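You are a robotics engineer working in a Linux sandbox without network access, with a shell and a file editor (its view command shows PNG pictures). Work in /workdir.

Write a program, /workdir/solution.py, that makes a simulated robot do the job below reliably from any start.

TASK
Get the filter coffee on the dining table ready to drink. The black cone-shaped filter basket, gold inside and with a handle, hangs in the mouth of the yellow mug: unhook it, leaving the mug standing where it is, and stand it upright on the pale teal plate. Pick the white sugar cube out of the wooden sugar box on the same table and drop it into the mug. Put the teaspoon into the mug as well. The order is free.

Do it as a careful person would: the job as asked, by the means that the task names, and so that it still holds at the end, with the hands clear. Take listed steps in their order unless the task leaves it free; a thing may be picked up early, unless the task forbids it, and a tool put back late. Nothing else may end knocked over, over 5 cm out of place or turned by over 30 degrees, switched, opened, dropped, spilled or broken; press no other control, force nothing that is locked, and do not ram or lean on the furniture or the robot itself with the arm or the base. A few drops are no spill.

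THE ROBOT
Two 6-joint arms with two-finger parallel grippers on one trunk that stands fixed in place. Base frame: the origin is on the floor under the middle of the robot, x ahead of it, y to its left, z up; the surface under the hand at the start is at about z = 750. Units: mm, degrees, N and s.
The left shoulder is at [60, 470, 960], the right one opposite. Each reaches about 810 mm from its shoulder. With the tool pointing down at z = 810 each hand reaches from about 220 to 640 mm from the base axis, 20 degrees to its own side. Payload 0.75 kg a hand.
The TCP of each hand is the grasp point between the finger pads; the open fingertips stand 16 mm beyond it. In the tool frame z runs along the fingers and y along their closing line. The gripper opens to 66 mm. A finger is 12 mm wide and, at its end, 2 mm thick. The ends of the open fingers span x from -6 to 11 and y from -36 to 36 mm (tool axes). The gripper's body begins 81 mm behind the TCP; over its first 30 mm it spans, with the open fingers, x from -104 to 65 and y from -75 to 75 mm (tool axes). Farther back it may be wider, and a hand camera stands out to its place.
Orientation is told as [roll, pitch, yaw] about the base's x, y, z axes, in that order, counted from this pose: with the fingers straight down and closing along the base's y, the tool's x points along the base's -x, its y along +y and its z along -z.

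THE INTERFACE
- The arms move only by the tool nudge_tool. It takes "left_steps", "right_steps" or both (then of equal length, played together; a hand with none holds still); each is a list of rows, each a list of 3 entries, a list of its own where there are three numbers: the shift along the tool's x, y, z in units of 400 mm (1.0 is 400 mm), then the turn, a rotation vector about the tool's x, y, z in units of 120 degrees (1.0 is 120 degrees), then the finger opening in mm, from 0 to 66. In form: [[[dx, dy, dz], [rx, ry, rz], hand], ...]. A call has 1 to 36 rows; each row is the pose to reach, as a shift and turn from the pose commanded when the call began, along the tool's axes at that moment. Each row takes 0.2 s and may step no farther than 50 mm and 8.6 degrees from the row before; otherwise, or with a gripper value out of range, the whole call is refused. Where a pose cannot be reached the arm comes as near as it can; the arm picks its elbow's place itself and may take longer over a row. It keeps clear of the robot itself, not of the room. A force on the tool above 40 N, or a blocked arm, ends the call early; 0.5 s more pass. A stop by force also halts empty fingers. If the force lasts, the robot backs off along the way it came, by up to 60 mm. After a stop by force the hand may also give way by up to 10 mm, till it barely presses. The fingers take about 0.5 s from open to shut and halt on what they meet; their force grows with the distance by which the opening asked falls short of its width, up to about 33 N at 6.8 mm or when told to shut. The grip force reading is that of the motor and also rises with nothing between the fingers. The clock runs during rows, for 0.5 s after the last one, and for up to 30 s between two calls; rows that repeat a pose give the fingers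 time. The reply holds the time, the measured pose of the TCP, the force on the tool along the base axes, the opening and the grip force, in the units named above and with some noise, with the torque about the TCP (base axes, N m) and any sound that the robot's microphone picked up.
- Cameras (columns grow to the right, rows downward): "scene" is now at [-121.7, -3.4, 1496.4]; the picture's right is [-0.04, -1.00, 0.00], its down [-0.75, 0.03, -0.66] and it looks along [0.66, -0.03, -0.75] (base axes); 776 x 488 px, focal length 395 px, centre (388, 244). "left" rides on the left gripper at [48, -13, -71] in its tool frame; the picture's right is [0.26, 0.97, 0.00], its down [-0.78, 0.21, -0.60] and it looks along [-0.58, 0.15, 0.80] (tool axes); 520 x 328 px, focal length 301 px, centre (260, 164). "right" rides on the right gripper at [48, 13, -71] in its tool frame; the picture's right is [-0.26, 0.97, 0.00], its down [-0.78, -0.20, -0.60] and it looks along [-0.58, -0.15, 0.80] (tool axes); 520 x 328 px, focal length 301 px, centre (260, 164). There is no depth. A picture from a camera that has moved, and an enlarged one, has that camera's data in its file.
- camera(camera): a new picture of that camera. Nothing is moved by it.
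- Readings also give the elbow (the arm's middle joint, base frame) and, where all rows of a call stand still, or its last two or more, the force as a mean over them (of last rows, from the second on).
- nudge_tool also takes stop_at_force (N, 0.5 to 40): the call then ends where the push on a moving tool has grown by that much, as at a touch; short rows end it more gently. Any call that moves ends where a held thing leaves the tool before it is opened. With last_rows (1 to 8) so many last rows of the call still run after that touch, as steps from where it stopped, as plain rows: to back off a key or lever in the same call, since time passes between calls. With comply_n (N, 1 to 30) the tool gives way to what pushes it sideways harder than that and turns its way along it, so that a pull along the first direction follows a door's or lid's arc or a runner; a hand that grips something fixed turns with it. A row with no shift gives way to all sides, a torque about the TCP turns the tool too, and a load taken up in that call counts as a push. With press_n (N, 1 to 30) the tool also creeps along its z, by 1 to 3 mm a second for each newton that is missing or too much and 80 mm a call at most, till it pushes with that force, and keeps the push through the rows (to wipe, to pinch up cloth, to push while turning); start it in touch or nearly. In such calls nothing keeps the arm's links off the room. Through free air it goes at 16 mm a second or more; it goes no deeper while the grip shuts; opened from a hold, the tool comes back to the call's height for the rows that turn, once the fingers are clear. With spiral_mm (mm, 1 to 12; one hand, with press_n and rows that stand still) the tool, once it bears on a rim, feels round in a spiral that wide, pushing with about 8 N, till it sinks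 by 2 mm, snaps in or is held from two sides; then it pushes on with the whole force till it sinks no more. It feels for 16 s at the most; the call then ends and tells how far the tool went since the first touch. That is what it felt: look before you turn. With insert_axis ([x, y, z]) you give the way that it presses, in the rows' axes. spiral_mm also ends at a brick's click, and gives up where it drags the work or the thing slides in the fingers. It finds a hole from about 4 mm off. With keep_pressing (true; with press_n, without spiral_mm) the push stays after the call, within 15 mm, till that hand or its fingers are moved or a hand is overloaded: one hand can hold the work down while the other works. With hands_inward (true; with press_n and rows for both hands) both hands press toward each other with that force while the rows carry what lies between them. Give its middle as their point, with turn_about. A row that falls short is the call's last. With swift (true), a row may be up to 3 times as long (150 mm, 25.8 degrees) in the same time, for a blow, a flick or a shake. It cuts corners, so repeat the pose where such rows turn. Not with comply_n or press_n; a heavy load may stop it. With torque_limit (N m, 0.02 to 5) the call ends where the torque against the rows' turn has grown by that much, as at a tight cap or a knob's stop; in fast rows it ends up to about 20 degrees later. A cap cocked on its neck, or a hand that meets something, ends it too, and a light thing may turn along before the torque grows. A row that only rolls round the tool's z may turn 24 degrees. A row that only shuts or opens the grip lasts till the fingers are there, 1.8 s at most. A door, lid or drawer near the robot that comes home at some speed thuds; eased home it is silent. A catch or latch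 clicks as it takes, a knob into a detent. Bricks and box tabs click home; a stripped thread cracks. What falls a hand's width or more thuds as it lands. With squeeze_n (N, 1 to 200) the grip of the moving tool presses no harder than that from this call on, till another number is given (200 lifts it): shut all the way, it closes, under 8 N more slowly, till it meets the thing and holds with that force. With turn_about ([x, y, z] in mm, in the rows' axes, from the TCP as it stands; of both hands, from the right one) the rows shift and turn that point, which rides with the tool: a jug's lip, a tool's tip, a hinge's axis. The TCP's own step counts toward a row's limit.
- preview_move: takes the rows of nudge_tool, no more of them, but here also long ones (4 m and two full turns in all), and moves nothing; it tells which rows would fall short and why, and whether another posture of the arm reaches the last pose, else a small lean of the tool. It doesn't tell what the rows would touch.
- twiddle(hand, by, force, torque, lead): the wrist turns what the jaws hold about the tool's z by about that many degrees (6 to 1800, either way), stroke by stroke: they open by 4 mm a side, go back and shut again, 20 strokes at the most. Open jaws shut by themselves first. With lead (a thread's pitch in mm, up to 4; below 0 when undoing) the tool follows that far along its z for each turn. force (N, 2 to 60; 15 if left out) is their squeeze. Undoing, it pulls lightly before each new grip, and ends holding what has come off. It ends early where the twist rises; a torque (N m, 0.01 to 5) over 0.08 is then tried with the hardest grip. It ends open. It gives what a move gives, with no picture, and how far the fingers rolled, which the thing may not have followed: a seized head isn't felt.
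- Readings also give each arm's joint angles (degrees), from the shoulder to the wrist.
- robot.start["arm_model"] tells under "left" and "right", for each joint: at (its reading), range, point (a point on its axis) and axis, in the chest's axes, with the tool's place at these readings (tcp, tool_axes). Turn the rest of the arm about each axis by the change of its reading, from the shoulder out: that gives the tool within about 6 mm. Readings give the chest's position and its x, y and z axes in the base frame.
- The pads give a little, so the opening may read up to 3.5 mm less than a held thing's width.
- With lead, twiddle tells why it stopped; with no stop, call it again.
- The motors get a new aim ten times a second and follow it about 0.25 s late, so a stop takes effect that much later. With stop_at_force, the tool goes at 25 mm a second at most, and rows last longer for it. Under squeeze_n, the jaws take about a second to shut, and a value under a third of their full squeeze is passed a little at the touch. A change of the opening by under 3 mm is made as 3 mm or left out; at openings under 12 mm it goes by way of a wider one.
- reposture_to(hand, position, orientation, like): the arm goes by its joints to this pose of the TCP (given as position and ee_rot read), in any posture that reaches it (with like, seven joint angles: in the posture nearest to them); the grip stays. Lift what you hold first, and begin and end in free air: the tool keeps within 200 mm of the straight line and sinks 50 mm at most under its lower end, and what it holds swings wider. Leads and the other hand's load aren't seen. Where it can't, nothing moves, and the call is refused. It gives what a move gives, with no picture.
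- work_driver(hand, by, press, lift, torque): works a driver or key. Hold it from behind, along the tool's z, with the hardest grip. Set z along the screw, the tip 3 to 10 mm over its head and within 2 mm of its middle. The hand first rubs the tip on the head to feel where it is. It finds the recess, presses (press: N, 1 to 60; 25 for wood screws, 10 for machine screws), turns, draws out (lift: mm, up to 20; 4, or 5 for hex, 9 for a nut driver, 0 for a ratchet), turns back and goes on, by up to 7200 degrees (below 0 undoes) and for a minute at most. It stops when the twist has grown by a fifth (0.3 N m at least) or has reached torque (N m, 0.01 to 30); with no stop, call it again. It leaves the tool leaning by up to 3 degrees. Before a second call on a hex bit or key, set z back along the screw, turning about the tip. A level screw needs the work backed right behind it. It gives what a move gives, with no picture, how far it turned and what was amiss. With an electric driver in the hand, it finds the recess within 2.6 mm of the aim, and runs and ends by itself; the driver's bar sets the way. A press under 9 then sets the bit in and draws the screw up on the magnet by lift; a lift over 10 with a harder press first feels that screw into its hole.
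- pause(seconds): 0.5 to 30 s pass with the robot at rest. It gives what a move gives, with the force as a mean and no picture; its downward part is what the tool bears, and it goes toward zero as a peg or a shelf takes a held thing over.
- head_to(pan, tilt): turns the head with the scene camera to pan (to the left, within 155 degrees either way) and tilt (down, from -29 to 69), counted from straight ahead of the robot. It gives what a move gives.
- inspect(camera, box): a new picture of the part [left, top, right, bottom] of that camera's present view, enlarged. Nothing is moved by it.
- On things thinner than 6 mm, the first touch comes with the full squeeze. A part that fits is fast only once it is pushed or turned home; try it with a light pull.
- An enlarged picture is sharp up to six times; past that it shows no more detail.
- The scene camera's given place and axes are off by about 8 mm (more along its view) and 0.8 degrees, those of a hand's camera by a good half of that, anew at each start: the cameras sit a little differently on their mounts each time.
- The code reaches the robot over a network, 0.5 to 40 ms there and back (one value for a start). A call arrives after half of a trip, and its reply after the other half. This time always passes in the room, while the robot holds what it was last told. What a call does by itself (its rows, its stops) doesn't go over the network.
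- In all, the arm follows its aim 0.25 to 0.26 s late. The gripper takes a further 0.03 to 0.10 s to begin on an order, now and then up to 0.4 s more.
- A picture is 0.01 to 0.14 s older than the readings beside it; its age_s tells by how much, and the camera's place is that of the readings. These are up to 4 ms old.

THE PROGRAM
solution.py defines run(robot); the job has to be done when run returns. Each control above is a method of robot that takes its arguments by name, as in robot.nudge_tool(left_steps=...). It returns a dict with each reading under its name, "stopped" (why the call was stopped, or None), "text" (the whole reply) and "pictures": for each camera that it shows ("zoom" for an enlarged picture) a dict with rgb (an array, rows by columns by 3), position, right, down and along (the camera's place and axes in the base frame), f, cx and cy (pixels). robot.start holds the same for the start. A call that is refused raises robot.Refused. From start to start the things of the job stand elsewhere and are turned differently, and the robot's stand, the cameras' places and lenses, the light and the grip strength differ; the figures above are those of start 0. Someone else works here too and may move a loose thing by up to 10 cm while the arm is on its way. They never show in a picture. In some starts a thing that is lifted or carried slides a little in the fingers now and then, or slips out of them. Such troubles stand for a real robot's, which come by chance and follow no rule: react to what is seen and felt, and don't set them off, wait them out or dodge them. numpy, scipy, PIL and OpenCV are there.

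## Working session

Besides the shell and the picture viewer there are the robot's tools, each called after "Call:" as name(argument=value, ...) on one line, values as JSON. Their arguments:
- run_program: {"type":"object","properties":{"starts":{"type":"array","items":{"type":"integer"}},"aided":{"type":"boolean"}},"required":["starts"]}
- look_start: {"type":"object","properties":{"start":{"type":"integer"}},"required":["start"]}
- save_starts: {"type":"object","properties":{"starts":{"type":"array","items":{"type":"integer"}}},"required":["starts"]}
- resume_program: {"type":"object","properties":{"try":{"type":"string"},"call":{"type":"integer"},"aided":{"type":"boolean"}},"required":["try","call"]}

Start 0 reads:
time: 0.0
left_position: [312.3, 167.8, 1098.3]
left_ee_rot: [0.6, 0.4, 0.0]
left_ft_force: [0.1, 0.0, 0.9]
left_moment: [-0.02, 0.01, -0.01]
left_finger_gap: 66.0
left_gripper_force: 0.0
left_joint angles: [50.2, 7.9, 0.0, 72.7, 0.0, 100.2, 50.1]
left_elbow: [124.0, 392.8, 1248.9]
right_position: [331.9, -123.5, 1027.9]
right_ee_rot: [-0.5, 0.3, 0.1]
right_ft_force: [-0.8, -0.8, 0.3]
right_moment: [0.05, 0.0, 0.02]
right_finger_gap: 66.0
right_gripper_force: 0.0
right_joint angles: [51.9, 16.6, 0.0, 74.0, 0.0, 90.1, 51.7]
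right_elbow: [148.0, -357.8, 1231.0]
chest position: [-0.0, -0.0, 959.9]
chest axes: [[1.0, 0.0, 0.0], [0.0, 1.0, 0.0], [0.0, 0.0, 1.0]]
head pan, tilt: [-2.3, 48.4]
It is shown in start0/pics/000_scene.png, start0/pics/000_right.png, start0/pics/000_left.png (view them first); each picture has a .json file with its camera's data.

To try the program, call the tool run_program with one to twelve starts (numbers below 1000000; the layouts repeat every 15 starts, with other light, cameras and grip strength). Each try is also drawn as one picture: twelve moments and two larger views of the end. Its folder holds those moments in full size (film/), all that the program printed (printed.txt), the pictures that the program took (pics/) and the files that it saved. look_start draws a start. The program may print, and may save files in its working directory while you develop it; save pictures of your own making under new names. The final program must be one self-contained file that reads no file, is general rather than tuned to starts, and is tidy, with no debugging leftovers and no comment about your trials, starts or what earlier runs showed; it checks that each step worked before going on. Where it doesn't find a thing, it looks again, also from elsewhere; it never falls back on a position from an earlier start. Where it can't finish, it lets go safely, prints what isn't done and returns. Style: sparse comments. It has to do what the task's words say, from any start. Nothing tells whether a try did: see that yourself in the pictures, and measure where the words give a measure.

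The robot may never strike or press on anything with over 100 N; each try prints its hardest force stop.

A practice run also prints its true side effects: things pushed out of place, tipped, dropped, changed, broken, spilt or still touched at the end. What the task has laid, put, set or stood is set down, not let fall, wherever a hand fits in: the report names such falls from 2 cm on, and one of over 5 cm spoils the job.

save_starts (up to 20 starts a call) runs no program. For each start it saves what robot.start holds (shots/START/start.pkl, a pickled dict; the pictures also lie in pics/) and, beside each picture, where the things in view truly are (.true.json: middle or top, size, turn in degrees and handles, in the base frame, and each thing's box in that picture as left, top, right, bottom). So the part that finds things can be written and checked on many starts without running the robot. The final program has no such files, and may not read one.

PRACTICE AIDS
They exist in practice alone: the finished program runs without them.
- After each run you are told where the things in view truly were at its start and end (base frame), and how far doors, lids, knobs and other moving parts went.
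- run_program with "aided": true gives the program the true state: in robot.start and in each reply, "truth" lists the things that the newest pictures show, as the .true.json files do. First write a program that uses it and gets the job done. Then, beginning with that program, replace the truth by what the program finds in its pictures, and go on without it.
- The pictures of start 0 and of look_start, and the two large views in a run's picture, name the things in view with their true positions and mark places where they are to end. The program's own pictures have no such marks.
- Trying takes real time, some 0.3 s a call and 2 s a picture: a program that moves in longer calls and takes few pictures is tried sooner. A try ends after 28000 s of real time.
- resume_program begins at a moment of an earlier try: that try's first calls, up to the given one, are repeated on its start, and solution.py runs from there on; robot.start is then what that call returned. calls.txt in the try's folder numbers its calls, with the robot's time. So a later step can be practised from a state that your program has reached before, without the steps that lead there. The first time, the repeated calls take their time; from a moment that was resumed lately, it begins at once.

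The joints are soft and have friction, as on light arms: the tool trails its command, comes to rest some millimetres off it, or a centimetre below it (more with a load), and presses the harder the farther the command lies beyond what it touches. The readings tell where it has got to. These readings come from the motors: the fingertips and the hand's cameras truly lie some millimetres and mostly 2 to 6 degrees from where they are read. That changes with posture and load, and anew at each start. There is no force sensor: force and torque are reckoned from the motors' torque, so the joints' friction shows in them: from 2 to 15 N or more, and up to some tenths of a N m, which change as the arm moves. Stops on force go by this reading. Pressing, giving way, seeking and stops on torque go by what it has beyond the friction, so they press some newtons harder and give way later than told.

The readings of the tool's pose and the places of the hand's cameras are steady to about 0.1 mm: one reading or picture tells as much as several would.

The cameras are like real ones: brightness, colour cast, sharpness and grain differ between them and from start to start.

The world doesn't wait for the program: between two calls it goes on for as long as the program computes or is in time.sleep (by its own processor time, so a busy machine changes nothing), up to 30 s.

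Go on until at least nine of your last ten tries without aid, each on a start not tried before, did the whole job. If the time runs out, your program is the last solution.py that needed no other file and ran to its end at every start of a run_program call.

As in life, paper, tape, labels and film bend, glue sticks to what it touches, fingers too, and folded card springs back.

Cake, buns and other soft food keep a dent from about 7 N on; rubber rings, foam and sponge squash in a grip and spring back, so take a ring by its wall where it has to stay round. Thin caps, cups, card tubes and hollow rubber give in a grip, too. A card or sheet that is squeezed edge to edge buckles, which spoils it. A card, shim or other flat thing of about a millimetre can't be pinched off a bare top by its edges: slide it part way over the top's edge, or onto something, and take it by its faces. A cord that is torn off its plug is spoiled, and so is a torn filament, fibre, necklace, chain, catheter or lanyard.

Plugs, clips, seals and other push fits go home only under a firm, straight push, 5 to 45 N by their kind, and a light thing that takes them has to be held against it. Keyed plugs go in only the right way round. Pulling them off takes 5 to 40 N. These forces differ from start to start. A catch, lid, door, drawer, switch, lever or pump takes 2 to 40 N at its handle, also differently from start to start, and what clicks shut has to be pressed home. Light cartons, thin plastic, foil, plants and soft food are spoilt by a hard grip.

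```bash
cd /workdir; ls -laR . | head -50; cat start0/pics/*.json; nproc; free -g; python3 -c "import cv2, scipy, numpy, sys; print(cv2.__version__, scipy.__version__, numpy.__version__, sys.version)"; pip list 2>/dev/null
```

```text
.:
total 16
drwxr-xr-x  4 agent agent 4096 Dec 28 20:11 .
drwxr-xr-x 22 root  root  4096 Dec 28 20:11 ..
drwxr-xr-x  2 agent agent 4096 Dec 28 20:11 pics
drwxr-xr-x  3 agent agent 4096 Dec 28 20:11 start0

./pics:
total 8
drwxr-xr-x 2 agent agent 4096 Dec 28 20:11 .
drwxr-xr-x 4 agent agent 4096 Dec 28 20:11 ..

./start0:
total 12
drwxr-xr-x 3 agent agent 4096 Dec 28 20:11 .
drwxr-xr-x 4 agent agent 4096 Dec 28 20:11 ..
drwxr-xr-x 2 agent agent 4096 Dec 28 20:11 pics

./start0/pics:
total 1088
drwxr-xr-x 2 agent agent   4096 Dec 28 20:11 .
drwxr-xr-x 3 agent agent   4096 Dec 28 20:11 ..
-rw-r--r-- 1 agent agent    196 Jan  1  1970 000_left.json
-rw-r--r-- 1 agent agent 282162 Jan  1  1970 000_left.png
-rw-r--r-- 1 agent agent    199 Jan  1  1970 000_right.json
-rw-r--r-- 1 agent agent 208234 Jan  1  1970 000_right.png
-rw-r--r-- 1 agent agent    197 Jan  1  1970 000_scene.json
-rw-r--r-- 1 agent agent 599645 Jan  1  1970 000_scene.png
{"position": [263.8, 154.7, 1169.4], "right": [-0.2554, 0.9668, 0.0115], "down": [0.7803, 0.1991, 0.5927], "along": [0.5708, 0.1603, -0.8053], "f": 301.3, "cx": 260.0, "cy": 164.0, "age_s": 0.035}{"position": [284.4, -110.3, 1099.2], "right": [0.2536, 0.9673, -0.0106], "down": [0.7796, -0.1979, 0.5943], "along": [0.5728, -0.1589, -0.8042], "f": 301.3, "cx": 260.0, "cy": 164.0, "age_s": 0.039}{"position": [-121.7, -3.4, 1496.4], "right": [-0.0395, -0.9992, 0.0], "down": [-0.7478, 0.0295, -0.6633], "along": [0.6628, -0.0262, -0.7484], "f": 395.4, "cx": 388.0, "cy": 244.0, "age_s": 0.032}2
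               total        used        free      shared  buff/cache   available
Mem:               3           0           3           0           0           3
Swap:              0           0           0
4.12.0 1.16.1 2.3.5 3.13.15 (main, Aug  5 2026, 12:25:43) [GCC 15.3.0]
```

View /workdir/start0/pics/000_scene.png

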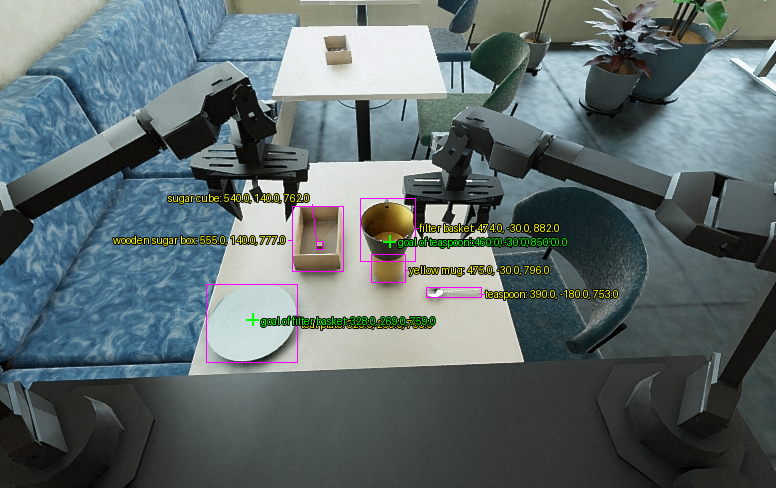

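View /workdir/start0/pics/000_right.png

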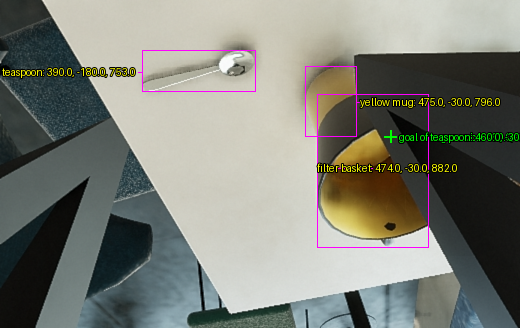

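View /workdir/start0/pics/000_left.png

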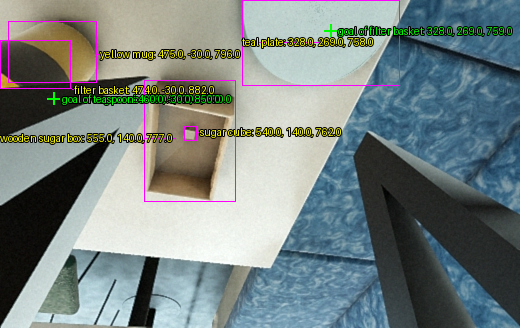

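Call:
save_starts(starts=[0,1,2,3,4,5,6,7,8,9,10,11,12,13,14,15,16,17,18,19])

```text
shots/0: start.pkl, pics/000_scene.true.json, pics/000_right.true.json, pics/000_left.true.json
shots/1: start.pkl, pics/000_scene.true.json, pics/000_right.true.json, pics/000_left.true.json
shots/2: start.pkl, pics/000_scene.true.json, pics/000_right.true.json, pics/000_left.true.json
shots/3: start.pkl, pics/000_scene.true.json, pics/000_right.true.json, pics/000_left.true.json
shots/4: start.pkl, pics/000_scene.true.json, pics/000_right.true.json, pics/000_left.true.json
shots/5: start.pkl, pics/000_scene.true.json, pics/000_right.true.json, pics/000_left.true.json
shots/6: start.pkl, pics/000_scene.true.json, pics/000_right.true.json, pics/000_left.true.json
shots/7: start.pkl, pics/000_scene.true.json, pics/000_right.true.json, pics/000_left.true.json
shots/8: start.pkl, pics/000_scene.true.json, pics/000_right.true.json, pics/000_left.true.json
shots/9: start.pkl, pics/000_scene.true.json, pics/000_right.true.json, pics/000_left.true.json
shots/10: start.pkl, pics/000_scene.true.json, pics/000_right.true.json, pics/000_left.true.json
shots/11: start.pkl, pics/000_scene.true.json, pics/000_right.true.json, pics/000_left.true.json
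shots/12: start.pkl, pics/000_scene.true.json, pics/000_right.true.json, pics/000_left.true.json
shots/13: start.pkl, pics/000_scene.true.json, pics/000_right.true.json, pics/000_left.true.json
shots/14: start.pkl, pics/000_scene.true.json, pics/000_right.true.json, pics/000_left.true.json
shots/15: start.pkl, pics/000_scene.true.json, pics/000_right.true.json, pics/000_left.true.json
shots/16: start.pkl, pics/000_scene.true.json, pics/000_right.true.json, pics/000_left.true.json
shots/17: start.pkl, pics/000_scene.true.json, pics/000_right.true.json, pics/000_left.true.json
shots/18: start.pkl, pics/000_scene.true.json, pics/000_right.true.json, pics/000_left.true.json
shots/19: start.pkl, pics/000_scene.true.json, pics/000_right.true.json, pics/000_left.true.json
```

```bash
cd /workdir; ls shots/0 shots/0/pics; cat shots/0/pics/000_scene.true.json; echo; python3 -c "
import pickle
s=pickle.load(open('shots/0/start.pkl','rb'))
for k,v in s.items():
    if k=='pictures':
        for c,p in v.items(): print(c,{a:(b.shape if hasattr(b,'shape') and a=='rgb' else b) for a,b in p.items()})
    else: print(k,':',v)
"
```

```text
shots/0:
pics
start.pkl

shots/0/pics:
000_left.json
000_left.png
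000_left.true.json
000_right.json
000_right.png
000_right.true.json
000_scene.json
000_scene.png
000_scene.true.json
{"time_s": 0.0, "things": [{"name": "filter basket", "centre": [474.0, -30.0, 882.0], "size": [149.0, 114.0, 81.0], "yaw": 0.0, "tilt": 0, "foot_top_z": [842.0, 923.0], "box": [360, 198, 415, 261]}, {"name": "teal plate", "centre": [328.0, 269.0, 758.0], "size": [190.0, 190.0, 16.0], "yaw": -30.0, "tilt": 0, "foot_top_z": [750.0, 766.0], "box": [206, 284, 297, 362]}, {"name": "sugar cube", "centre": [540.0, 140.0, 762.0], "size": [16.0, 16.0, 12.0], "yaw": 0.0, "tilt": 0, "foot_top_z": [756.0, 768.0], "box": [316, 241, 323, 249]}, {"name": "yellow mug", "centre": [475.0, -30.0, 796.0], "size": [111.0, 76.0, 92.0], "yaw": 0.0, "tilt": 0, "foot_top_z": [750.0, 842.0], "box": [371, 254, 405, 282]}, {"name": "teaspoon", "centre": [390.0, -180.0, 753.0], "size": [131.0, 24.0, 7.0], "yaw": 90.0, "tilt": 0, "foot_top_z": [750.0, 757.0], "box": [426, 287, 481, 297]}, {"name": "wooden sugar box", "centre": [555.0, 140.0, 777.0], "size": [170.0, 110.0, 55.0], "yaw": 0.0, "tilt": 0, "foot_top_z": [750.0, 805.0], "box": [292, 206, 343, 271]}]}
stopped : None
text : time: 0.0
left_position: [312.3, 167.8, 1098.3]
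left_ee_rot: [0.6, 0.4, 0.0]
left_ft_force: [0.1, 0.0, 0.9]
left_moment: [-0.02, 0.01, -0.01]
left_finger_gap: 66.0
left_gripper_force: 0.0
left_joint angles: [50.2, 7.9, 0.0, 72.7, 0.0, 100.2, 50.1]
left_elbow: [124.0, 392.8, 1248.9]
right_position: [331.9, -123.5, 1027.9]
right_ee_rot: [-0.5, 0.3, 0.1]
right_ft_force: [-0.8, -0.8, 0.3]
right_moment: [0.05, 0.0, 0.02]
right_finger_gap: 66.0
right_gripper_force: 0.0
right_joint angles: [51.9, 16.6, 0.0, 74.0, 0.0, 90.1, 51.7]
right_elbow: [148.0, -357.8, 1231.0]
chest position: [-0.0, -0.0, 959.9]
chest axes: [[1.0, 0.0, 0.0], [0.0, 1.0, 0.0], [0.0, 0.0, 1.0]]
head pan, tilt: [-2.3, 48.4]
time : 0.0
left_position : [312.3, 167.8, 1098.3]
left_ee_rot : [0.6, 0.4, 0.0]
left_ft_force : [0.1, 0.0, 0.9]
left_moment : [-0.02, 0.01, -0.01]
left_finger_gap : 66.0
left_gripper_force : 0.0
left_joint angles : [50.2, 7.9, 0.0, 72.7, 0.0, 100.2, 50.1]
left_elbow : [124.0, 392.8, 1248.9]
right_position : [331.9, -123.5, 1027.9]
right_ee_rot : [-0.5, 0.3, 0.1]
right_ft_force : [-0.8, -0.8, 0.3]
right_moment : [0.05, 0.0, 0.02]
right_finger_gap : 66.0
right_gripper_force : 0.0
right_joint angles : [51.9, 16.6, 0.0, 74.0, 0.0, 90.1, 51.7]
right_elbow : [148.0, -357.8, 1231.0]
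chest position : [-0.0, -0.0, 959.9]
chest axes : [[1.0, 0.0, 0.0], [0.0, 1.0, 0.0], [0.0, 0.0, 1.0]]
head pan, tilt : [-2.3, 48.4]
scene {'position': array([-121.7,   -3.4, 1496.4]), 'right': array([-0.0395, -0.9992,  0.    ]), 'down': array([-0.7478,  0.0295, -0.6633]), 'along': array([ 0.6628, -0.0262, -0.7484]), 'f': 395.4, 'cx': 388.0, 'cy': 244.0, 'age_s': 0.032, 'rgb': (488, 776, 3)}
right {'position': array([ 284.4, -110.3, 1099.2]), 'right': array([ 0.2536,  0.9673, -0.0106]), 'down': array([ 0.7796, -0.1979,  0.5943]), 'along': array([ 0.5728, -0.1589, -0.8042]), 'f': 301.3, 'cx': 260.0, 'cy': 164.0, 'age_s': 0.039, 'rgb': (328, 520, 3)}
left {'position': array([ 263.8,  154.7, 1169.4]), 'right': array([-0.2554,  0.9668,  0.0115]), 'down': array([0.7803, 0.1991, 0.5927]), 'along': array([ 0.5708,  0.1603, -0.8053]), 'f': 301.3, 'cx': 260.0, 'cy': 164.0, 'age_s': 0.035, 'rgb': (328, 520, 3)}
arm_model : {'left': {'at': [50.15, 7.91, 0.0, 72.67, 0.0, 100.18, 50.07], 'range': [[-175.0, 175.0], [-104.0, 70.0], [0.0, 0.0], [2.0, 178.0], [-175.0, 175.0], [-105.0, 126.0], [-175.0, 175.0]], 'point': [[60.0, 470.0, -48.1], [60.0, 470.0, 0.0], [60.0, 470.0, 0.0], [124.3, 393.0, 288.9], [250.7, 241.5, 321.7], [313.9, 165.8, 338.0], [313.0, 166.9, 233.3]], 'axis': [[0.0, 0.0, -1.0], [0.7678, 0.6407, 0.0], [0.0, 0.0, 0.0], [0.7678, 0.6407, 0.0], [-0.6321, 0.7574, -0.1637], [0.7678, 0.6407, 0.0], [0.0085, -0.0102, 0.9999]], 'slides': [False, False, False, False, False, False, False], 'tcp': [312.3, 167.8, 138.3], 'tool_axes': [[-1.0, 0.0006, 0.0077], [0.0006, 0.9999, 0.0102], [-0.0077, 0.0102, -0.9999]]}, 'right': {'at': [51.91, 16.56, 0.0, 73.99, -0.02, 90.1, 51.73], 'range': [[-175.0, 175.0], [-104.0, 70.0], [0.0, 0.0], [2.0, 178.0], [-175.0, 175.0], [-105.0, 126.0], [-175.0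, 175.0]], 'point': [[60.0, -470.0, -48.0], [60.0, -470.0, 0.0], [60.0, -470.0, 0.0], [148.0, -357.8, 270.6], [271.3, -200.4, 268.7], [333.0, -121.7, 267.7], [332.3, -122.7, 163.0]], 'axis': [[0.0, 0.0, 1.0], [-0.787, 0.6169, 0.0], [0.0, 0.0, 0.0], [-0.787, 0.6169, 0.0], [0.6169, 0.787, -0.0096], [-0.787, 0.6169, -0.0004], [-0.0067, -0.0092, -0.9999]], 'slides': [False, False, False, False, False, False, False], 'tcp': [331.8, -123.5, 68.0], 'tool_axes': [[-1.0, -0.0022, 0.0059], [-0.0023, 1.0, -0.0092], [-0.0059, -0.0092, -0.9999]]}}
```

```bash
cd /workdir; mkdir -p w; python3 -c "
from PIL import Image
for g in range(4):
    im=Image.new('RGB',(776*2,488*2))
    for i in range(4):
        im.paste(Image.open(f'shots/{g*4+i}/pics/000_scene.png'),((i%2)*776,(i//2)*488))
    im.save(f'w/m{g}.png')
"
```

```text
(no output)
```

View /workdir/w/m0.png

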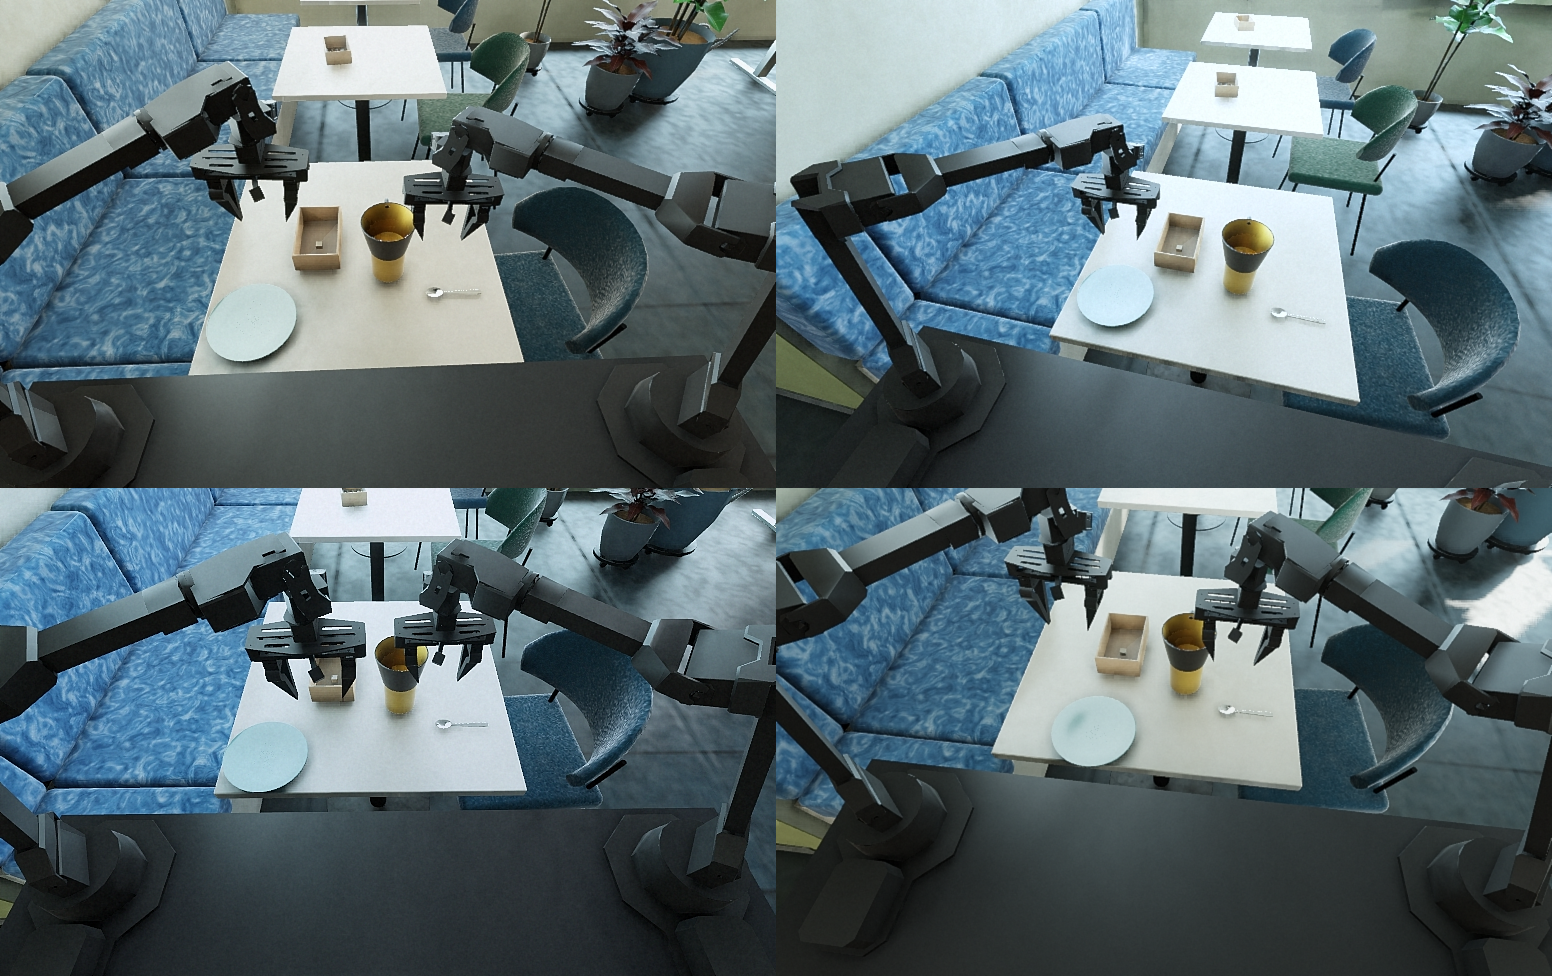

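View /workdir/w/m1.png

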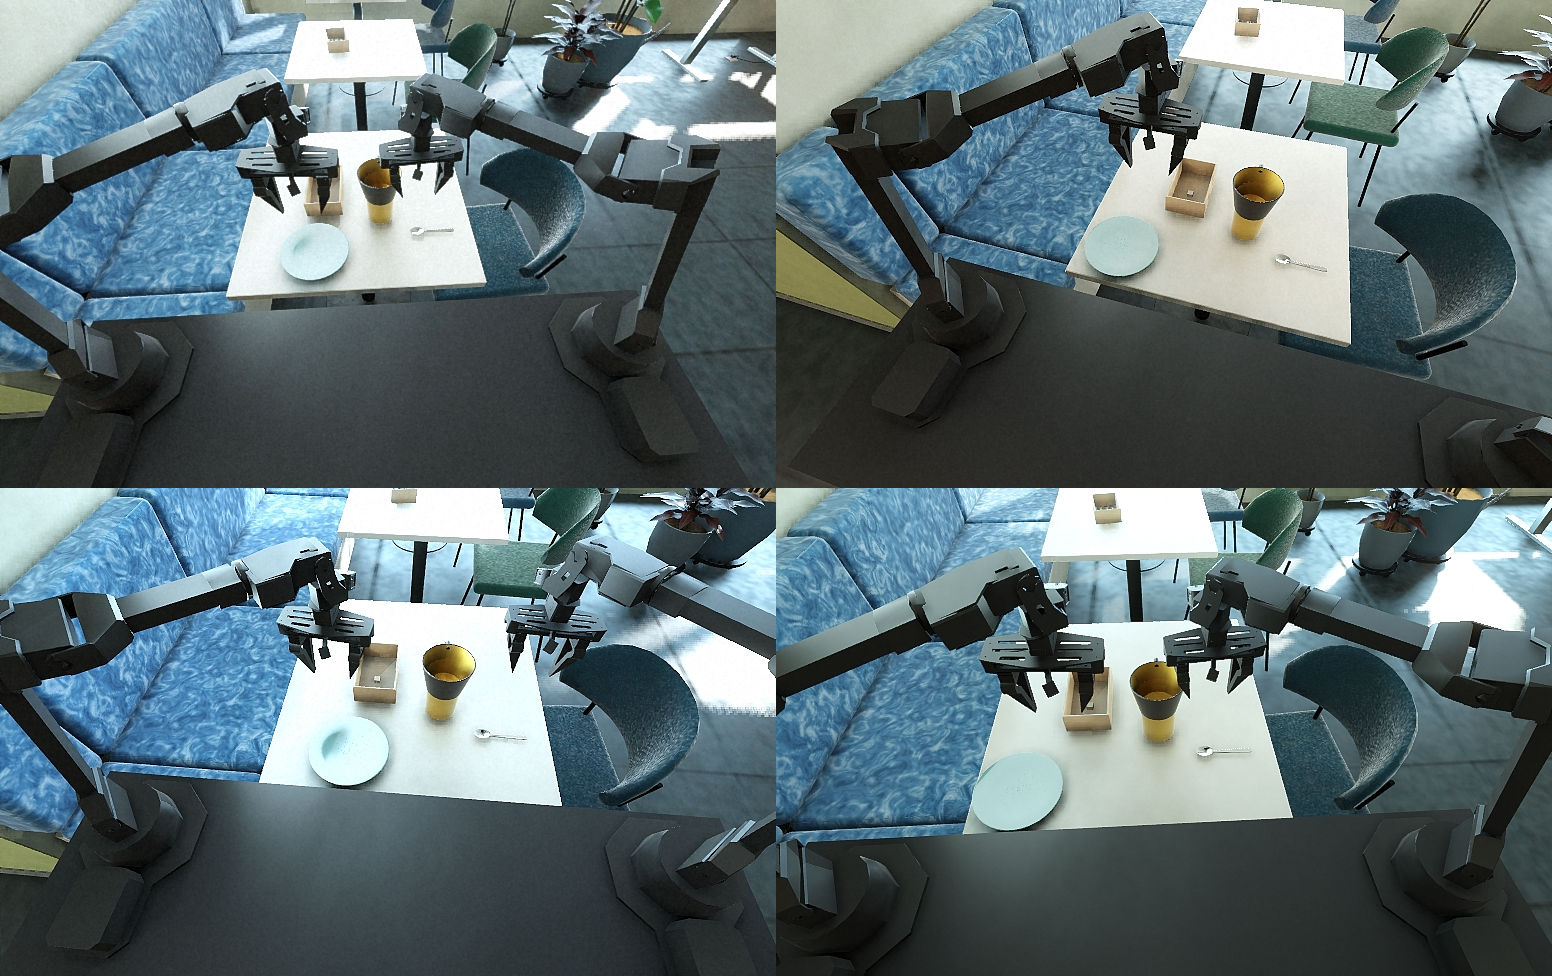

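View /workdir/w/m2.png

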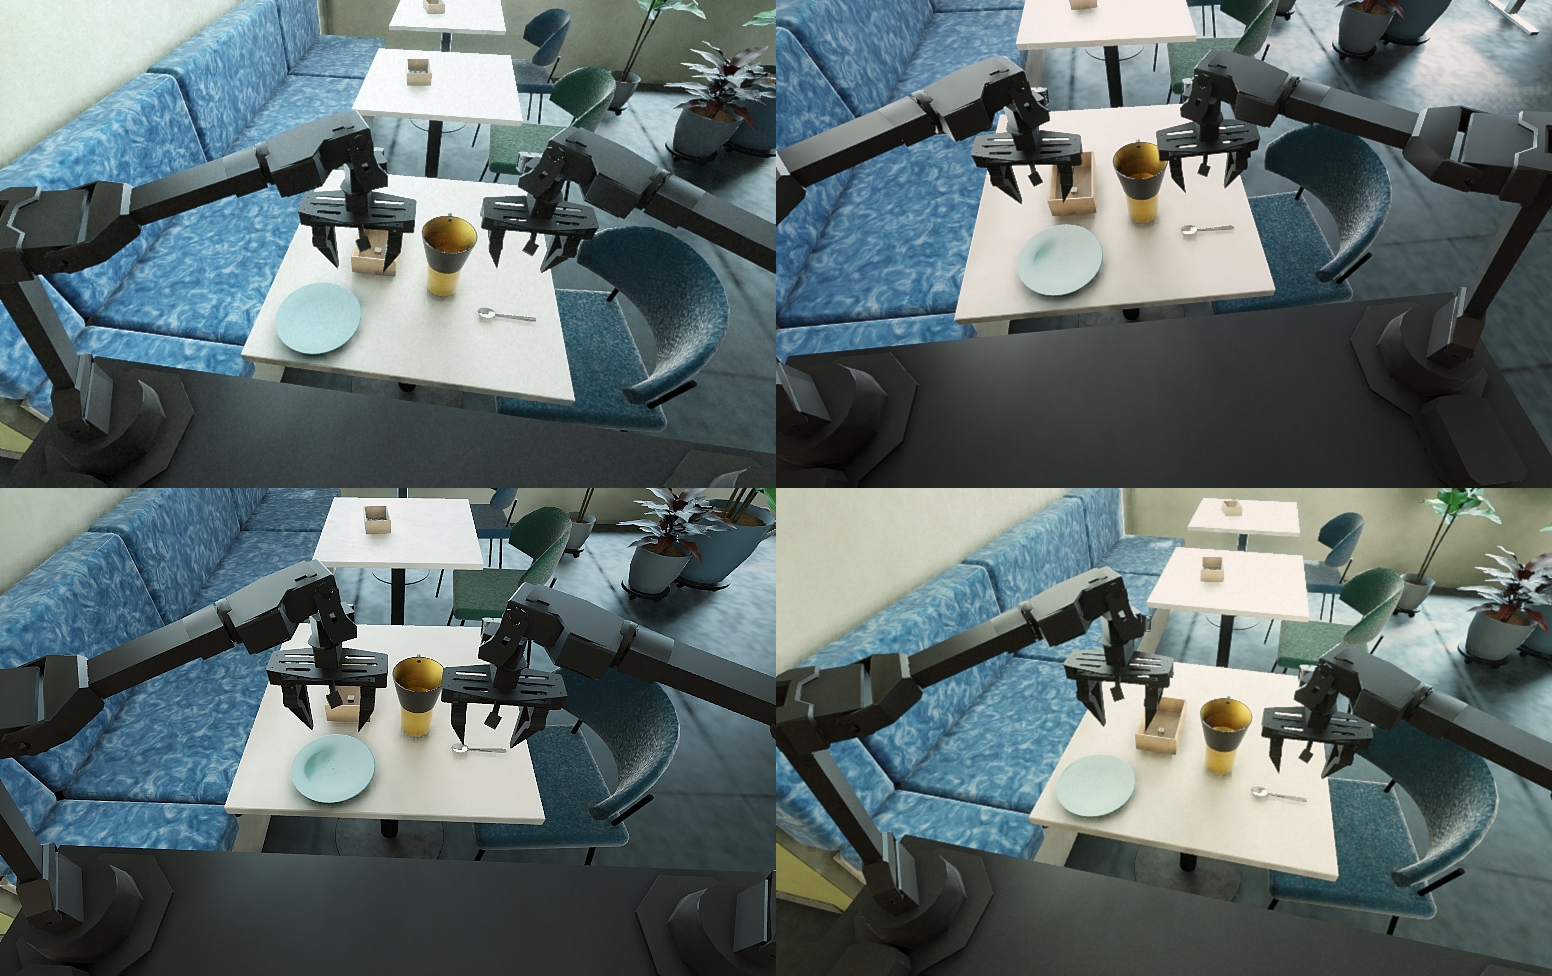

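View /workdir/w/m3.png

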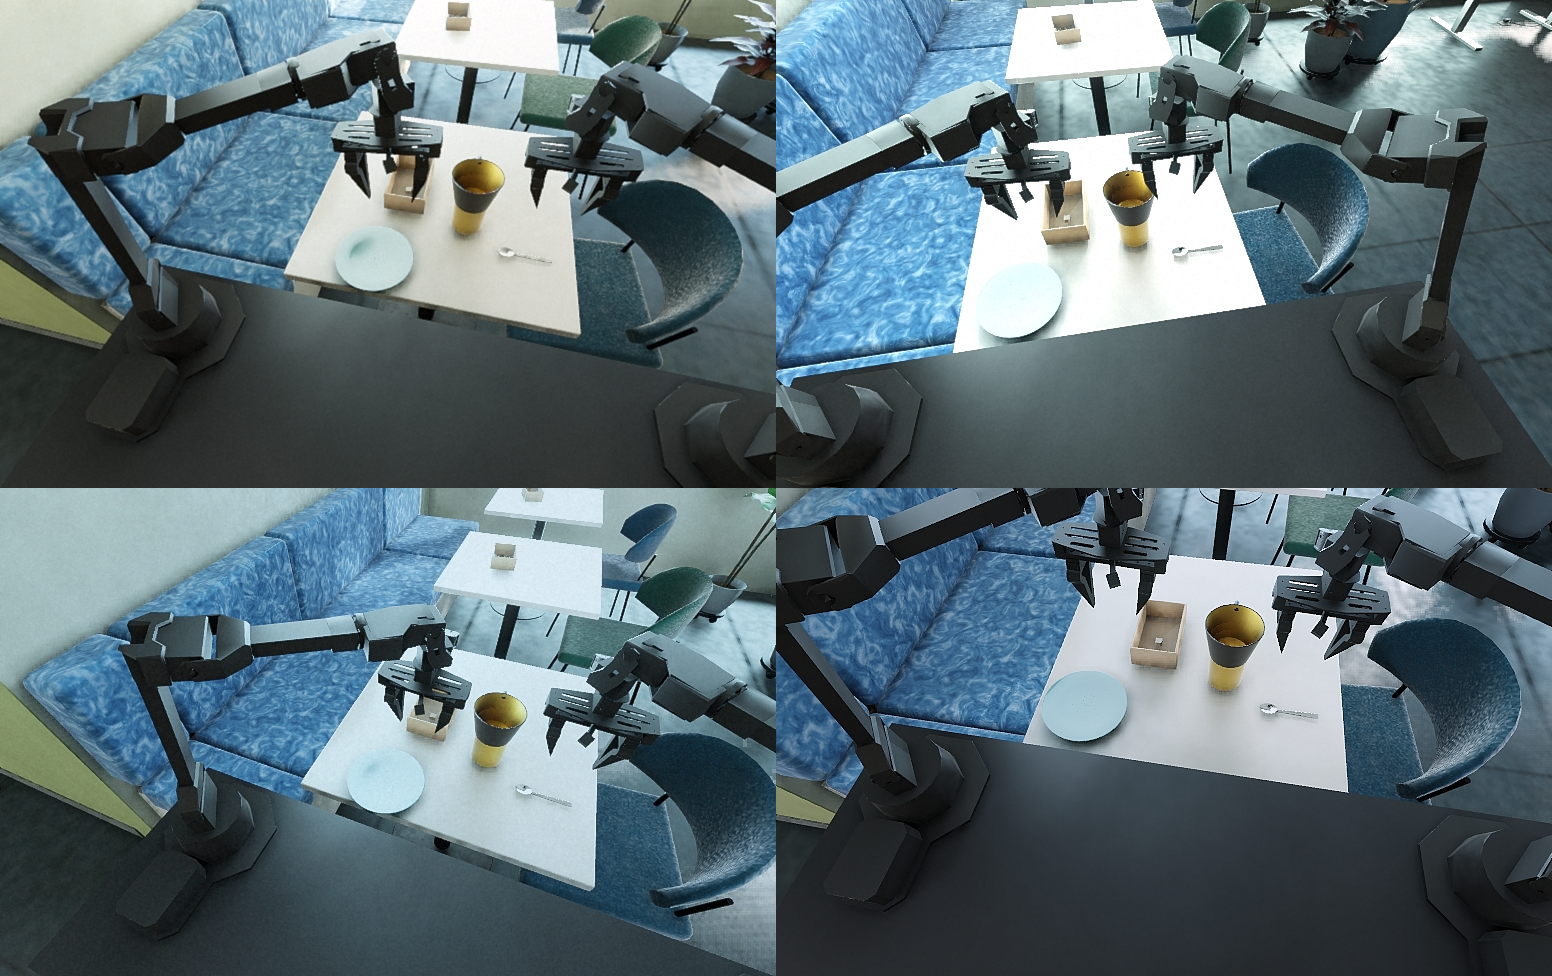

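```bash
cd /workdir; python3 -c "
import json,pickle
for i in range(20):
    t=json.load(open(f'shots/{i}/pics/000_scene.true.json'))['things']
    s=pickle.load(open(f'shots/{i}/start.pkl','rb'))
    print(i,s['left_position'],s['right_position'],s['head pan, tilt'],s['chest position'],s['pictures']['scene']['position'],s['pictures']['scene']['f'],s['pictures']['left']['f'])
    for x in sorted(t,key=lambda x:x['name']): print('    ',x['name'],x['centre'],x['size'],x['yaw'],x['tilt'],x['foot_top_z'],{k:v for k,v in x.items() if k not in('name','centre','size','yaw','tilt','foot_top_z','box')} or '')
"
```

```text
0 [312.3, 167.8, 1098.3] [331.9, -123.5, 1027.9] [-2.3, 48.4] [-0.0, -0.0, 959.9] [-121.7   -3.4 1496.4] 395.4 301.3
     filter basket [474.0, -30.0, 882.0] [149.0, 114.0, 81.0] 0.0 0 [842.0, 923.0] 
     sugar cube [540.0, 140.0, 762.0] [16.0, 16.0, 12.0] 0.0 0 [756.0, 768.0] 
     teal plate [328.0, 269.0, 758.0] [190.0, 190.0, 16.0] -30.0 0 [750.0, 766.0] 
     teaspoon [390.0, -180.0, 753.0] [131.0, 24.0, 7.0] 90.0 0 [750.0, 757.0] 
     wooden sugar box [555.0, 140.0, 777.0] [170.0, 110.0, 55.0] 0.0 0 [750.0, 805.0] 
     yellow mug [475.0, -30.0, 796.0] [111.0, 76.0, 92.0] 0.0 0 [750.0, 842.0] 
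1 [358.7, 215.2, 1029.0] [343.5, -700.3, 1078.1] [12.4, 44.6] [0.0, 0.1, 960.0] [-120.    19.1 1502.2] 374.7 301.3
     filter basket [524.0, -30.0, 882.0] [149.0, 114.0, 81.0] 0.0 0 [842.0, 923.0] 
     sugar cube [590.0, 140.0, 762.0] [16.0, 16.0, 12.0] 0.0 0 [756.0, 768.0] 
     teal plate [399.0, 262.0, 758.0] [190.0, 190.0, 16.0] 176.0 0 [750.0, 766.0] 
     teaspoon [440.0, -180.0, 753.0] [131.0, 24.0, 7.0] 90.0 0 [750.0, 757.0] 
     wooden sugar box [605.0, 140.0, 777.0] [170.0, 110.0, 55.0] 0.0 0 [750.0, 805.0] 
     yellow mug [525.0, -30.0, 796.0] [111.0, 76.0, 92.0] 0.0 0 [750.0, 842.0] 
2 [267.4, 112.5, 1074.0] [342.7, -87.9, 1026.8] [-1.1, 53.4] [0.1, -0.1, 959.9] [-127.1   -1.6 1489.2] 377.0 301.3
     filter basket [524.0, -30.0, 882.0] [149.0, 114.0, 81.0] 0.0 0 [842.0, 923.0] 
     sugar cube [590.0, 140.0, 762.0] [16.0, 16.0, 12.0] 0.0 0 [756.0, 768.0] 
     teal plate [350.0, 278.0, 758.0] [190.0, 190.0, 16.0] -105.0 0 [750.0, 766.0] 
     teaspoon [440.0, -180.0, 753.0] [131.0, 24.0, 7.0] 90.0 0 [750.0, 757.0] 
     wooden sugar box [605.0, 140.0, 777.0] [170.0, 110.0, 55.0] 0.0 0 [750.0, 805.0] 
     yellow mug [525.0, -30.0, 796.0] [111.0, 76.0, 92.0] 0.0 0 [750.0, 842.0] 
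3 [361.0, 211.2, 1062.5] [348.6, -64.1, 1026.8] [6.9, 56.3] [0.1, 0.1, 960.0] [-130.9    9.3 1485.3] 385.9 301.3
     filter basket [524.0, 20.0, 882.0] [149.0, 114.0, 81.0] 0.0 0 [842.0, 923.0] 
     sugar cube [590.0, 190.0, 762.0] [16.0, 16.0, 12.0] 0.0 0 [756.0, 768.0] 
     teal plate [340.0, 212.0, 758.0] [190.0, 190.0, 16.0] 174.0 0 [750.0, 766.0] 
     teaspoon [440.0, -130.0, 753.0] [131.0, 24.0, 7.0] 90.0 0 [750.0, 757.0] 
     wooden sugar box [605.0, 190.0, 777.0] [170.0, 110.0, 55.0] 0.0 0 [750.0, 805.0] 
     yellow mug [525.0, 20.0, 796.0] [111.0, 76.0, 92.0] 0.0 0 [750.0, 842.0] 
4 [267.8, 112.5, 1067.2] [338.3, -102.6, 1027.1] [-3.6, 53.7] [-0.1, -0.3, 959.9] [-127.5   -5.1 1488.9] 308.6 301.3
     filter basket [524.0, -30.0, 882.0] [149.0, 114.0, 81.0] 0.0 0 [842.0, 923.0] 
     sugar cube [590.0, 140.0, 762.0] [16.0, 16.0, 12.0] 0.0 0 [756.0, 768.0] 
     teal plate [383.0, 158.0, 758.0] [190.0, 190.0, 16.0] -88.0 0 [750.0, 766.0] 
     teaspoon [440.0, -180.0, 753.0] [131.0, 24.0, 7.0] 90.0 0 [750.0, 757.0] 
     wooden sugar box [605.0, 140.0, 777.0] [170.0, 110.0, 55.0] 0.0 0 [750.0, 805.0] 
     yellow mug [525.0, -30.0, 796.0] [111.0, 76.0, 92.0] 0.0 0 [750.0, 842.0] 
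5 [313.9, 165.1, 1102.7] [342.8, -699.2, 1048.2] [15.5, 53.6] [-0.0, 0.0, 960.0] [-130.2   21.3 1488.9] 359.9 301.3
     filter basket [524.0, -30.0, 882.0] [149.0, 114.0, 81.0] 0.0 0 [842.0, 923.0] 
     sugar cube [590.0, 140.0, 762.0] [16.0, 16.0, 12.0] 0.0 0 [756.0, 768.0] 
     teal plate [365.0, 266.0, 758.0] [190.0, 190.0, 16.0] -75.0 0 [750.0, 766.0] 
     teaspoon [440.0, -180.0, 753.0] [131.0, 24.0, 7.0] 90.0 0 [750.0, 757.0] 
     wooden sugar box [605.0, 140.0, 777.0] [170.0, 110.0, 55.0] 0.0 0 [750.0, 805.0] 
     yellow mug [525.0, -30.0, 796.0] [111.0, 76.0, 92.0] 0.0 0 [750.0, 842.0] 
6 [323.4, 144.0, 1028.1] [359.0, -215.0, 1028.4] [5.5, 55.1] [-0.1, 0.2, 960.0] [-129.4    7.4 1486.9] 364.3 301.3
     filter basket [474.0, -80.0, 882.0] [149.0, 114.0, 81.0] 0.0 0 [842.0, 923.0] 
     sugar cube [540.0, 90.0, 762.0] [16.0, 16.0, 12.0] 0.0 0 [756.0, 768.0] 
     teal plate [313.0, 134.0, 758.0] [190.0, 190.0, 16.0] -30.0 0 [750.0, 766.0] 
     teaspoon [390.0, -230.0, 753.0] [131.0, 24.0, 7.0] 90.0 0 [750.0, 757.0] 
     wooden sugar box [555.0, 90.0, 777.0] [170.0, 110.0, 55.0] 0.0 0 [750.0, 805.0] 
     yellow mug [475.0, -80.0, 796.0] [111.0, 76.0, 92.0] 0.0 0 [750.0, 842.0] 
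7 [262.7, 124.1, 1079.4] [333.8, -118.2, 1027.9] [-3.2, 52.0] [-0.0, -0.0, 960.1] [-125.6   -4.5 1491.2] 386.7 301.3
     filter basket [474.0, -30.0, 882.0] [149.0, 114.0, 81.0] 0.0 0 [842.0, 923.0] 
     sugar cube [540.0, 140.0, 762.0] [16.0, 16.0, 12.0] 0.0 0 [756.0, 768.0] 
     teal plate [307.0, 278.0, 758.0] [190.0, 190.0, 16.0] 75.0 0 [750.0, 766.0] 
     teaspoon [390.0, -180.0, 753.0] [131.0, 24.0, 7.0] 90.0 0 [750.0, 757.0] 
     wooden sugar box [555.0, 140.0, 777.0] [170.0, 110.0, 55.0] 0.0 0 [750.0, 805.0] 
     yellow mug [475.0, -30.0, 796.0] [111.0, 76.0, 92.0] 0.0 0 [750.0, 842.0] 
8 [269.7, 107.1, 1080.5] [324.9, -140.4, 1057.8] [8.1, 44.7] [-0.1, -0.0, 960.3] [-118.9   12.6 1502.2] 399.6 301.3
     filter basket [524.0, -30.0, 882.0] [149.0, 114.0, 81.0] 0.0 0 [842.0, 923.0] 
     sugar cube [590.0, 140.0, 762.0] [16.0, 16.0, 12.0] 0.0 0 [756.0, 768.0] 
     teal plate [371.0, 238.0, 758.0] [190.0, 190.0, 16.0] 137.0 0 [750.0, 766.0] 
     teaspoon [440.0, -180.0, 753.0] [131.0, 24.0, 7.0] 90.0 0 [750.0, 757.0] 
     yellow mug [525.0, -30.0, 796.0] [111.0, 76.0, 92.0] 0.0 0 [750.0, 842.0] 
9 [327.1, 136.6, 1028.3] [328.1, -131.8, 1028.3] [-5.9, 54.0] [0.0, -0.0, 959.9] [-128.2   -8.1 1488.4] 393.9 301.3
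     filter basket [524.0, -30.0, 882.0] [149.0, 114.0, 81.0] 0.0 0 [842.0, 923.0] 
     sugar cube [590.0, 140.0, 762.0] [16.0, 16.0, 12.0] 0.0 0 [756.0, 768.0] 
     teal plate [383.0, 165.0, 758.0] [190.0, 190.0, 16.0] -77.0 0 [750.0, 766.0] 
     teaspoon [440.0, -180.0, 753.0] [131.0, 24.0, 7.0] 90.0 0 [750.0, 757.0] 
     wooden sugar box [605.0, 140.0, 777.0] [170.0, 110.0, 55.0] 0.0 0 [750.0, 805.0] 
     yellow mug [525.0, -30.0, 796.0] [111.0, 76.0, 92.0] 0.0 0 [750.0, 842.0] 
10 [272.7, 98.1, 1079.9] [264.5, -117.9, 1068.1] [2.2, 48.6] [-0.1, -0.1, 960.0] [-121.9    3.2 1496.2] 401.5 301.3
     filter basket [574.0, -30.0, 882.0] [149.0, 114.0, 81.0] 0.0 0 [842.0, 923.0] 
     sugar cube [640.0, 140.0, 762.0] [16.0, 16.0, 12.0] 0.0 0 [756.0, 768.0] 
     teal plate [418.0, 157.0, 758.0] [190.0, 190.0, 16.0] -87.0 0 [750.0, 766.0] 
     teaspoon [490.0, -180.0, 753.0] [131.0, 24.0, 7.0] 90.0 0 [750.0, 757.0] 
     yellow mug [575.0, -30.0, 796.0] [111.0, 76.0, 92.0] 0.0 0 [750.0, 842.0] 
11 [310.8, 170.6, 1107.3] [333.9, -117.2, 1027.5] [11.8, 44.3] [-0.1, 0.2, 959.9] [-119.5   18.2 1502.7] 388.3 301.3
     filter basket [574.0, 20.0, 882.0] [149.0, 114.0, 81.0] 0.0 0 [842.0, 923.0] 
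     sugar cube [640.0, 190.0, 762.0] [16.0, 16.0, 12.0] 0.0 0 [756.0, 768.0] 
     teal plate [426.0, 305.0, 758.0] [190.0, 190.0, 16.0] -89.0 0 [750.0, 766.0] 
     teaspoon [490.0, -130.0, 753.0] [131.0, 24.0, 7.0] 90.0 0 [750.0, 757.0] 
     yellow mug [575.0, 20.0, 796.0] [111.0, 76.0, 92.0] 0.0 0 [750.0, 842.0] 
12 [266.0, 115.5, 1085.0] [318.8, -154.1, 1059.3] [13.2, 53.0] [0.1, -0.1, 959.9] [-128.6   18.4 1489.9] 368.9 301.3
     filter basket [524.0, -30.0, 882.0] [149.0, 114.0, 81.0] 0.0 0 [842.0, 923.0] 
     sugar cube [590.0, 140.0, 762.0] [16.0, 16.0, 12.0] 0.0 0 [756.0, 768.0] 
     teal plate [348.0, 175.0, 758.0] [190.0, 190.0, 16.0] 68.0 0 [750.0, 766.0] 
     teaspoon [440.0, -180.0, 753.0] [131.0, 24.0, 7.0] 90.0 0 [750.0, 757.0] 
     yellow mug [525.0, -30.0, 796.0] [111.0, 76.0, 92.0] 0.0 0 [750.0, 842.0] 
13 [326.3, 137.2, 1027.9] [339.1, -101.7, 1027.3] [-9.4, 53.4] [-0.1, 0.0, 960.1] [-128.1  -13.1 1489.4] 362.6 301.3
     filter basket [474.0, -30.0, 882.0] [149.0, 114.0, 81.0] 0.0 0 [842.0, 923.0] 
     sugar cube [540.0, 140.0, 762.0] [16.0, 16.0, 12.0] 0.0 0 [756.0, 768.0] 
     teal plate [318.0, 245.0, 758.0] [190.0, 190.0, 16.0] 82.0 0 [750.0, 766.0] 
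     teaspoon [390.0, -180.0, 753.0] [131.0, 24.0, 7.0] 90.0 0 [750.0, 757.0] 
     wooden sugar box [555.0, 140.0, 777.0] [170.0, 110.0, 55.0] 0.0 0 [750.0, 805.0] 
     yellow mug [475.0, -30.0, 796.0] [111.0, 76.0, 92.0] 0.0 0 [750.0, 842.0] 
14 [316.7, 158.3, 1027.8] [334.8, -115.7, 1027.5] [21.9, 47.4] [-0.2, 0.2, 959.9] [-126.8   32.2 1497.9] 363.9 301.3
     filter basket [524.0, 20.0, 882.0] [149.0, 114.0, 81.0] 0.0 0 [842.0, 923.0] 
     sugar cube [590.0, 190.0, 762.0] [16.0, 16.0, 12.0] 0.0 0 [756.0, 768.0] 
     teal plate [341.0, 232.0, 758.0] [190.0, 190.0, 16.0] -94.0 0 [750.0, 766.0] 
     teaspoon [440.0, -130.0, 753.0] [131.0, 24.0, 7.0] 90.0 0 [750.0, 757.0] 
     wooden sugar box [605.0, 190.0, 777.0] [170.0, 110.0, 55.0] 0.0 0 [750.0, 805.0] 
     yellow mug [525.0, 20.0, 796.0] [111.0, 76.0, 92.0] 0.0 0 [750.0, 842.0] 
15 [316.1, 160.9, 1077.1] [324.0, -142.9, 1028.1] [8.9, 59.4] [0.0, 0.2, 960.0] [-135.2   11.3 1481.3] 395.0 301.3
     filter basket [474.0, -30.0, 882.0] [149.0, 114.0, 81.0] 0.0 0 [842.0, 923.0] 
     sugar cube [540.0, 140.0, 762.0] [16.0, 16.0, 12.0] 0.0 0 [756.0, 768.0] 
     teal plate [328.0, 269.0, 758.0] [190.0, 190.0, 16.0] -30.0 0 [750.0, 766.0] 
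     teaspoon [390.0, -180.0, 753.0] [131.0, 24.0, 7.0] 90.0 0 [750.0, 757.0] 
     wooden sugar box [555.0, 140.0, 777.0] [170.0, 110.0, 55.0] 0.0 0 [750.0, 805.0] 
     yellow mug [475.0, -30.0, 796.0] [111.0, 76.0, 92.0] 0.0 0 [750.0, 842.0] 
16 [357.6, 217.4, 1055.3] [343.0, -88.3, 1027.1] [8.8, 49.8] [0.1, 0.1, 959.9] [-124.    12.8 1494.4] 345.1 301.3
     filter basket [524.0, -30.0, 882.0] [149.0, 114.0, 81.0] 0.0 0 [842.0, 923.0] 
     sugar cube [590.0, 140.0, 762.0] [16.0, 16.0, 12.0] 0.0 0 [756.0, 768.0] 
     teal plate [399.0, 262.0, 758.0] [190.0, 190.0, 16.0] 176.0 0 [750.0, 766.0] 
     teaspoon [440.0, -180.0, 753.0] [131.0, 24.0, 7.0] 90.0 0 [750.0, 757.0] 
     wooden sugar box [605.0, 140.0, 777.0] [170.0, 110.0, 55.0] 0.0 0 [750.0, 805.0] 
     yellow mug [525.0, -30.0, 796.0] [111.0, 76.0, 92.0] 0.0 0 [750.0, 842.0] 
17 [313.9, 164.9, 1101.8] [272.6, -99.5, 1090.4] [25.3, 41.1] [-0.0, 0.1, 959.9] [-123.7   39.4 1507.7] 298.0 301.3
     filter basket [524.0, -30.0, 882.0] [149.0, 114.0, 81.0] 0.0 0 [842.0, 923.0] 
     sugar cube [590.0, 140.0, 762.0] [16.0, 16.0, 12.0] 0.0 0 [756.0, 768.0] 
     teal plate [350.0, 278.0, 758.0] [190.0, 190.0, 16.0] -105.0 0 [750.0, 766.0] 
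     teaspoon [440.0, -180.0, 753.0] [131.0, 24.0, 7.0] 90.0 0 [750.0, 757.0] 
     wooden sugar box [605.0, 140.0, 777.0] [170.0, 110.0, 55.0] 0.0 0 [750.0, 805.0] 
     yellow mug [525.0, -30.0, 796.0] [111.0, 76.0, 92.0] 0.0 0 [750.0, 842.0] 
18 [292.2, 200.7, 1118.6] [355.9, -680.3, 1021.4] [22.7, 54.1] [-0.1, 0.2, 960.1] [-134.    30.5 1488.2] 327.5 301.3
     filter basket [524.0, 20.0, 882.0] [149.0, 114.0, 81.0] 0.0 0 [842.0, 923.0] 
     sugar cube [590.0, 190.0, 762.0] [16.0, 16.0, 12.0] 0.0 0 [756.0, 768.0] 
     teal plate [340.0, 212.0, 758.0] [190.0, 190.0, 16.0] 174.0 0 [750.0, 766.0] 
     teaspoon [440.0, -130.0, 753.0] [131.0, 24.0, 7.0] 90.0 0 [750.0, 757.0] 
     yellow mug [525.0, 20.0, 796.0] [111.0, 76.0, 92.0] 0.0 0 [750.0, 842.0] 
19 [306.8, 178.1, 1064.0] [333.3, -118.5, 1027.3] [-5.6, 44.1] [0.0, -0.0, 960.2] [-117.9   -8.7 1503.1] 333.2 301.3
     filter basket [524.0, -30.0, 882.0] [149.0, 114.0, 81.0] 0.0 0 [842.0, 923.0] 
     sugar cube [590.0, 140.0, 762.0] [16.0, 16.0, 12.0] 0.0 0 [756.0, 768.0] 
     teal plate [383.0, 158.0, 758.0] [190.0, 190.0, 16.0] -88.0 0 [750.0, 766.0] 
     teaspoon [440.0, -180.0, 753.0] [131.0, 24.0, 7.0] 90.0 0 [750.0, 757.0] 
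     wooden sugar box [605.0, 140.0, 777.0] [170.0, 110.0, 55.0] 0.0 0 [750.0, 805.0] 
     yellow mug [525.0, -30.0, 796.0] [111.0, 76.0, 92.0] 0.0 0 [750.0, 842.0] 
```

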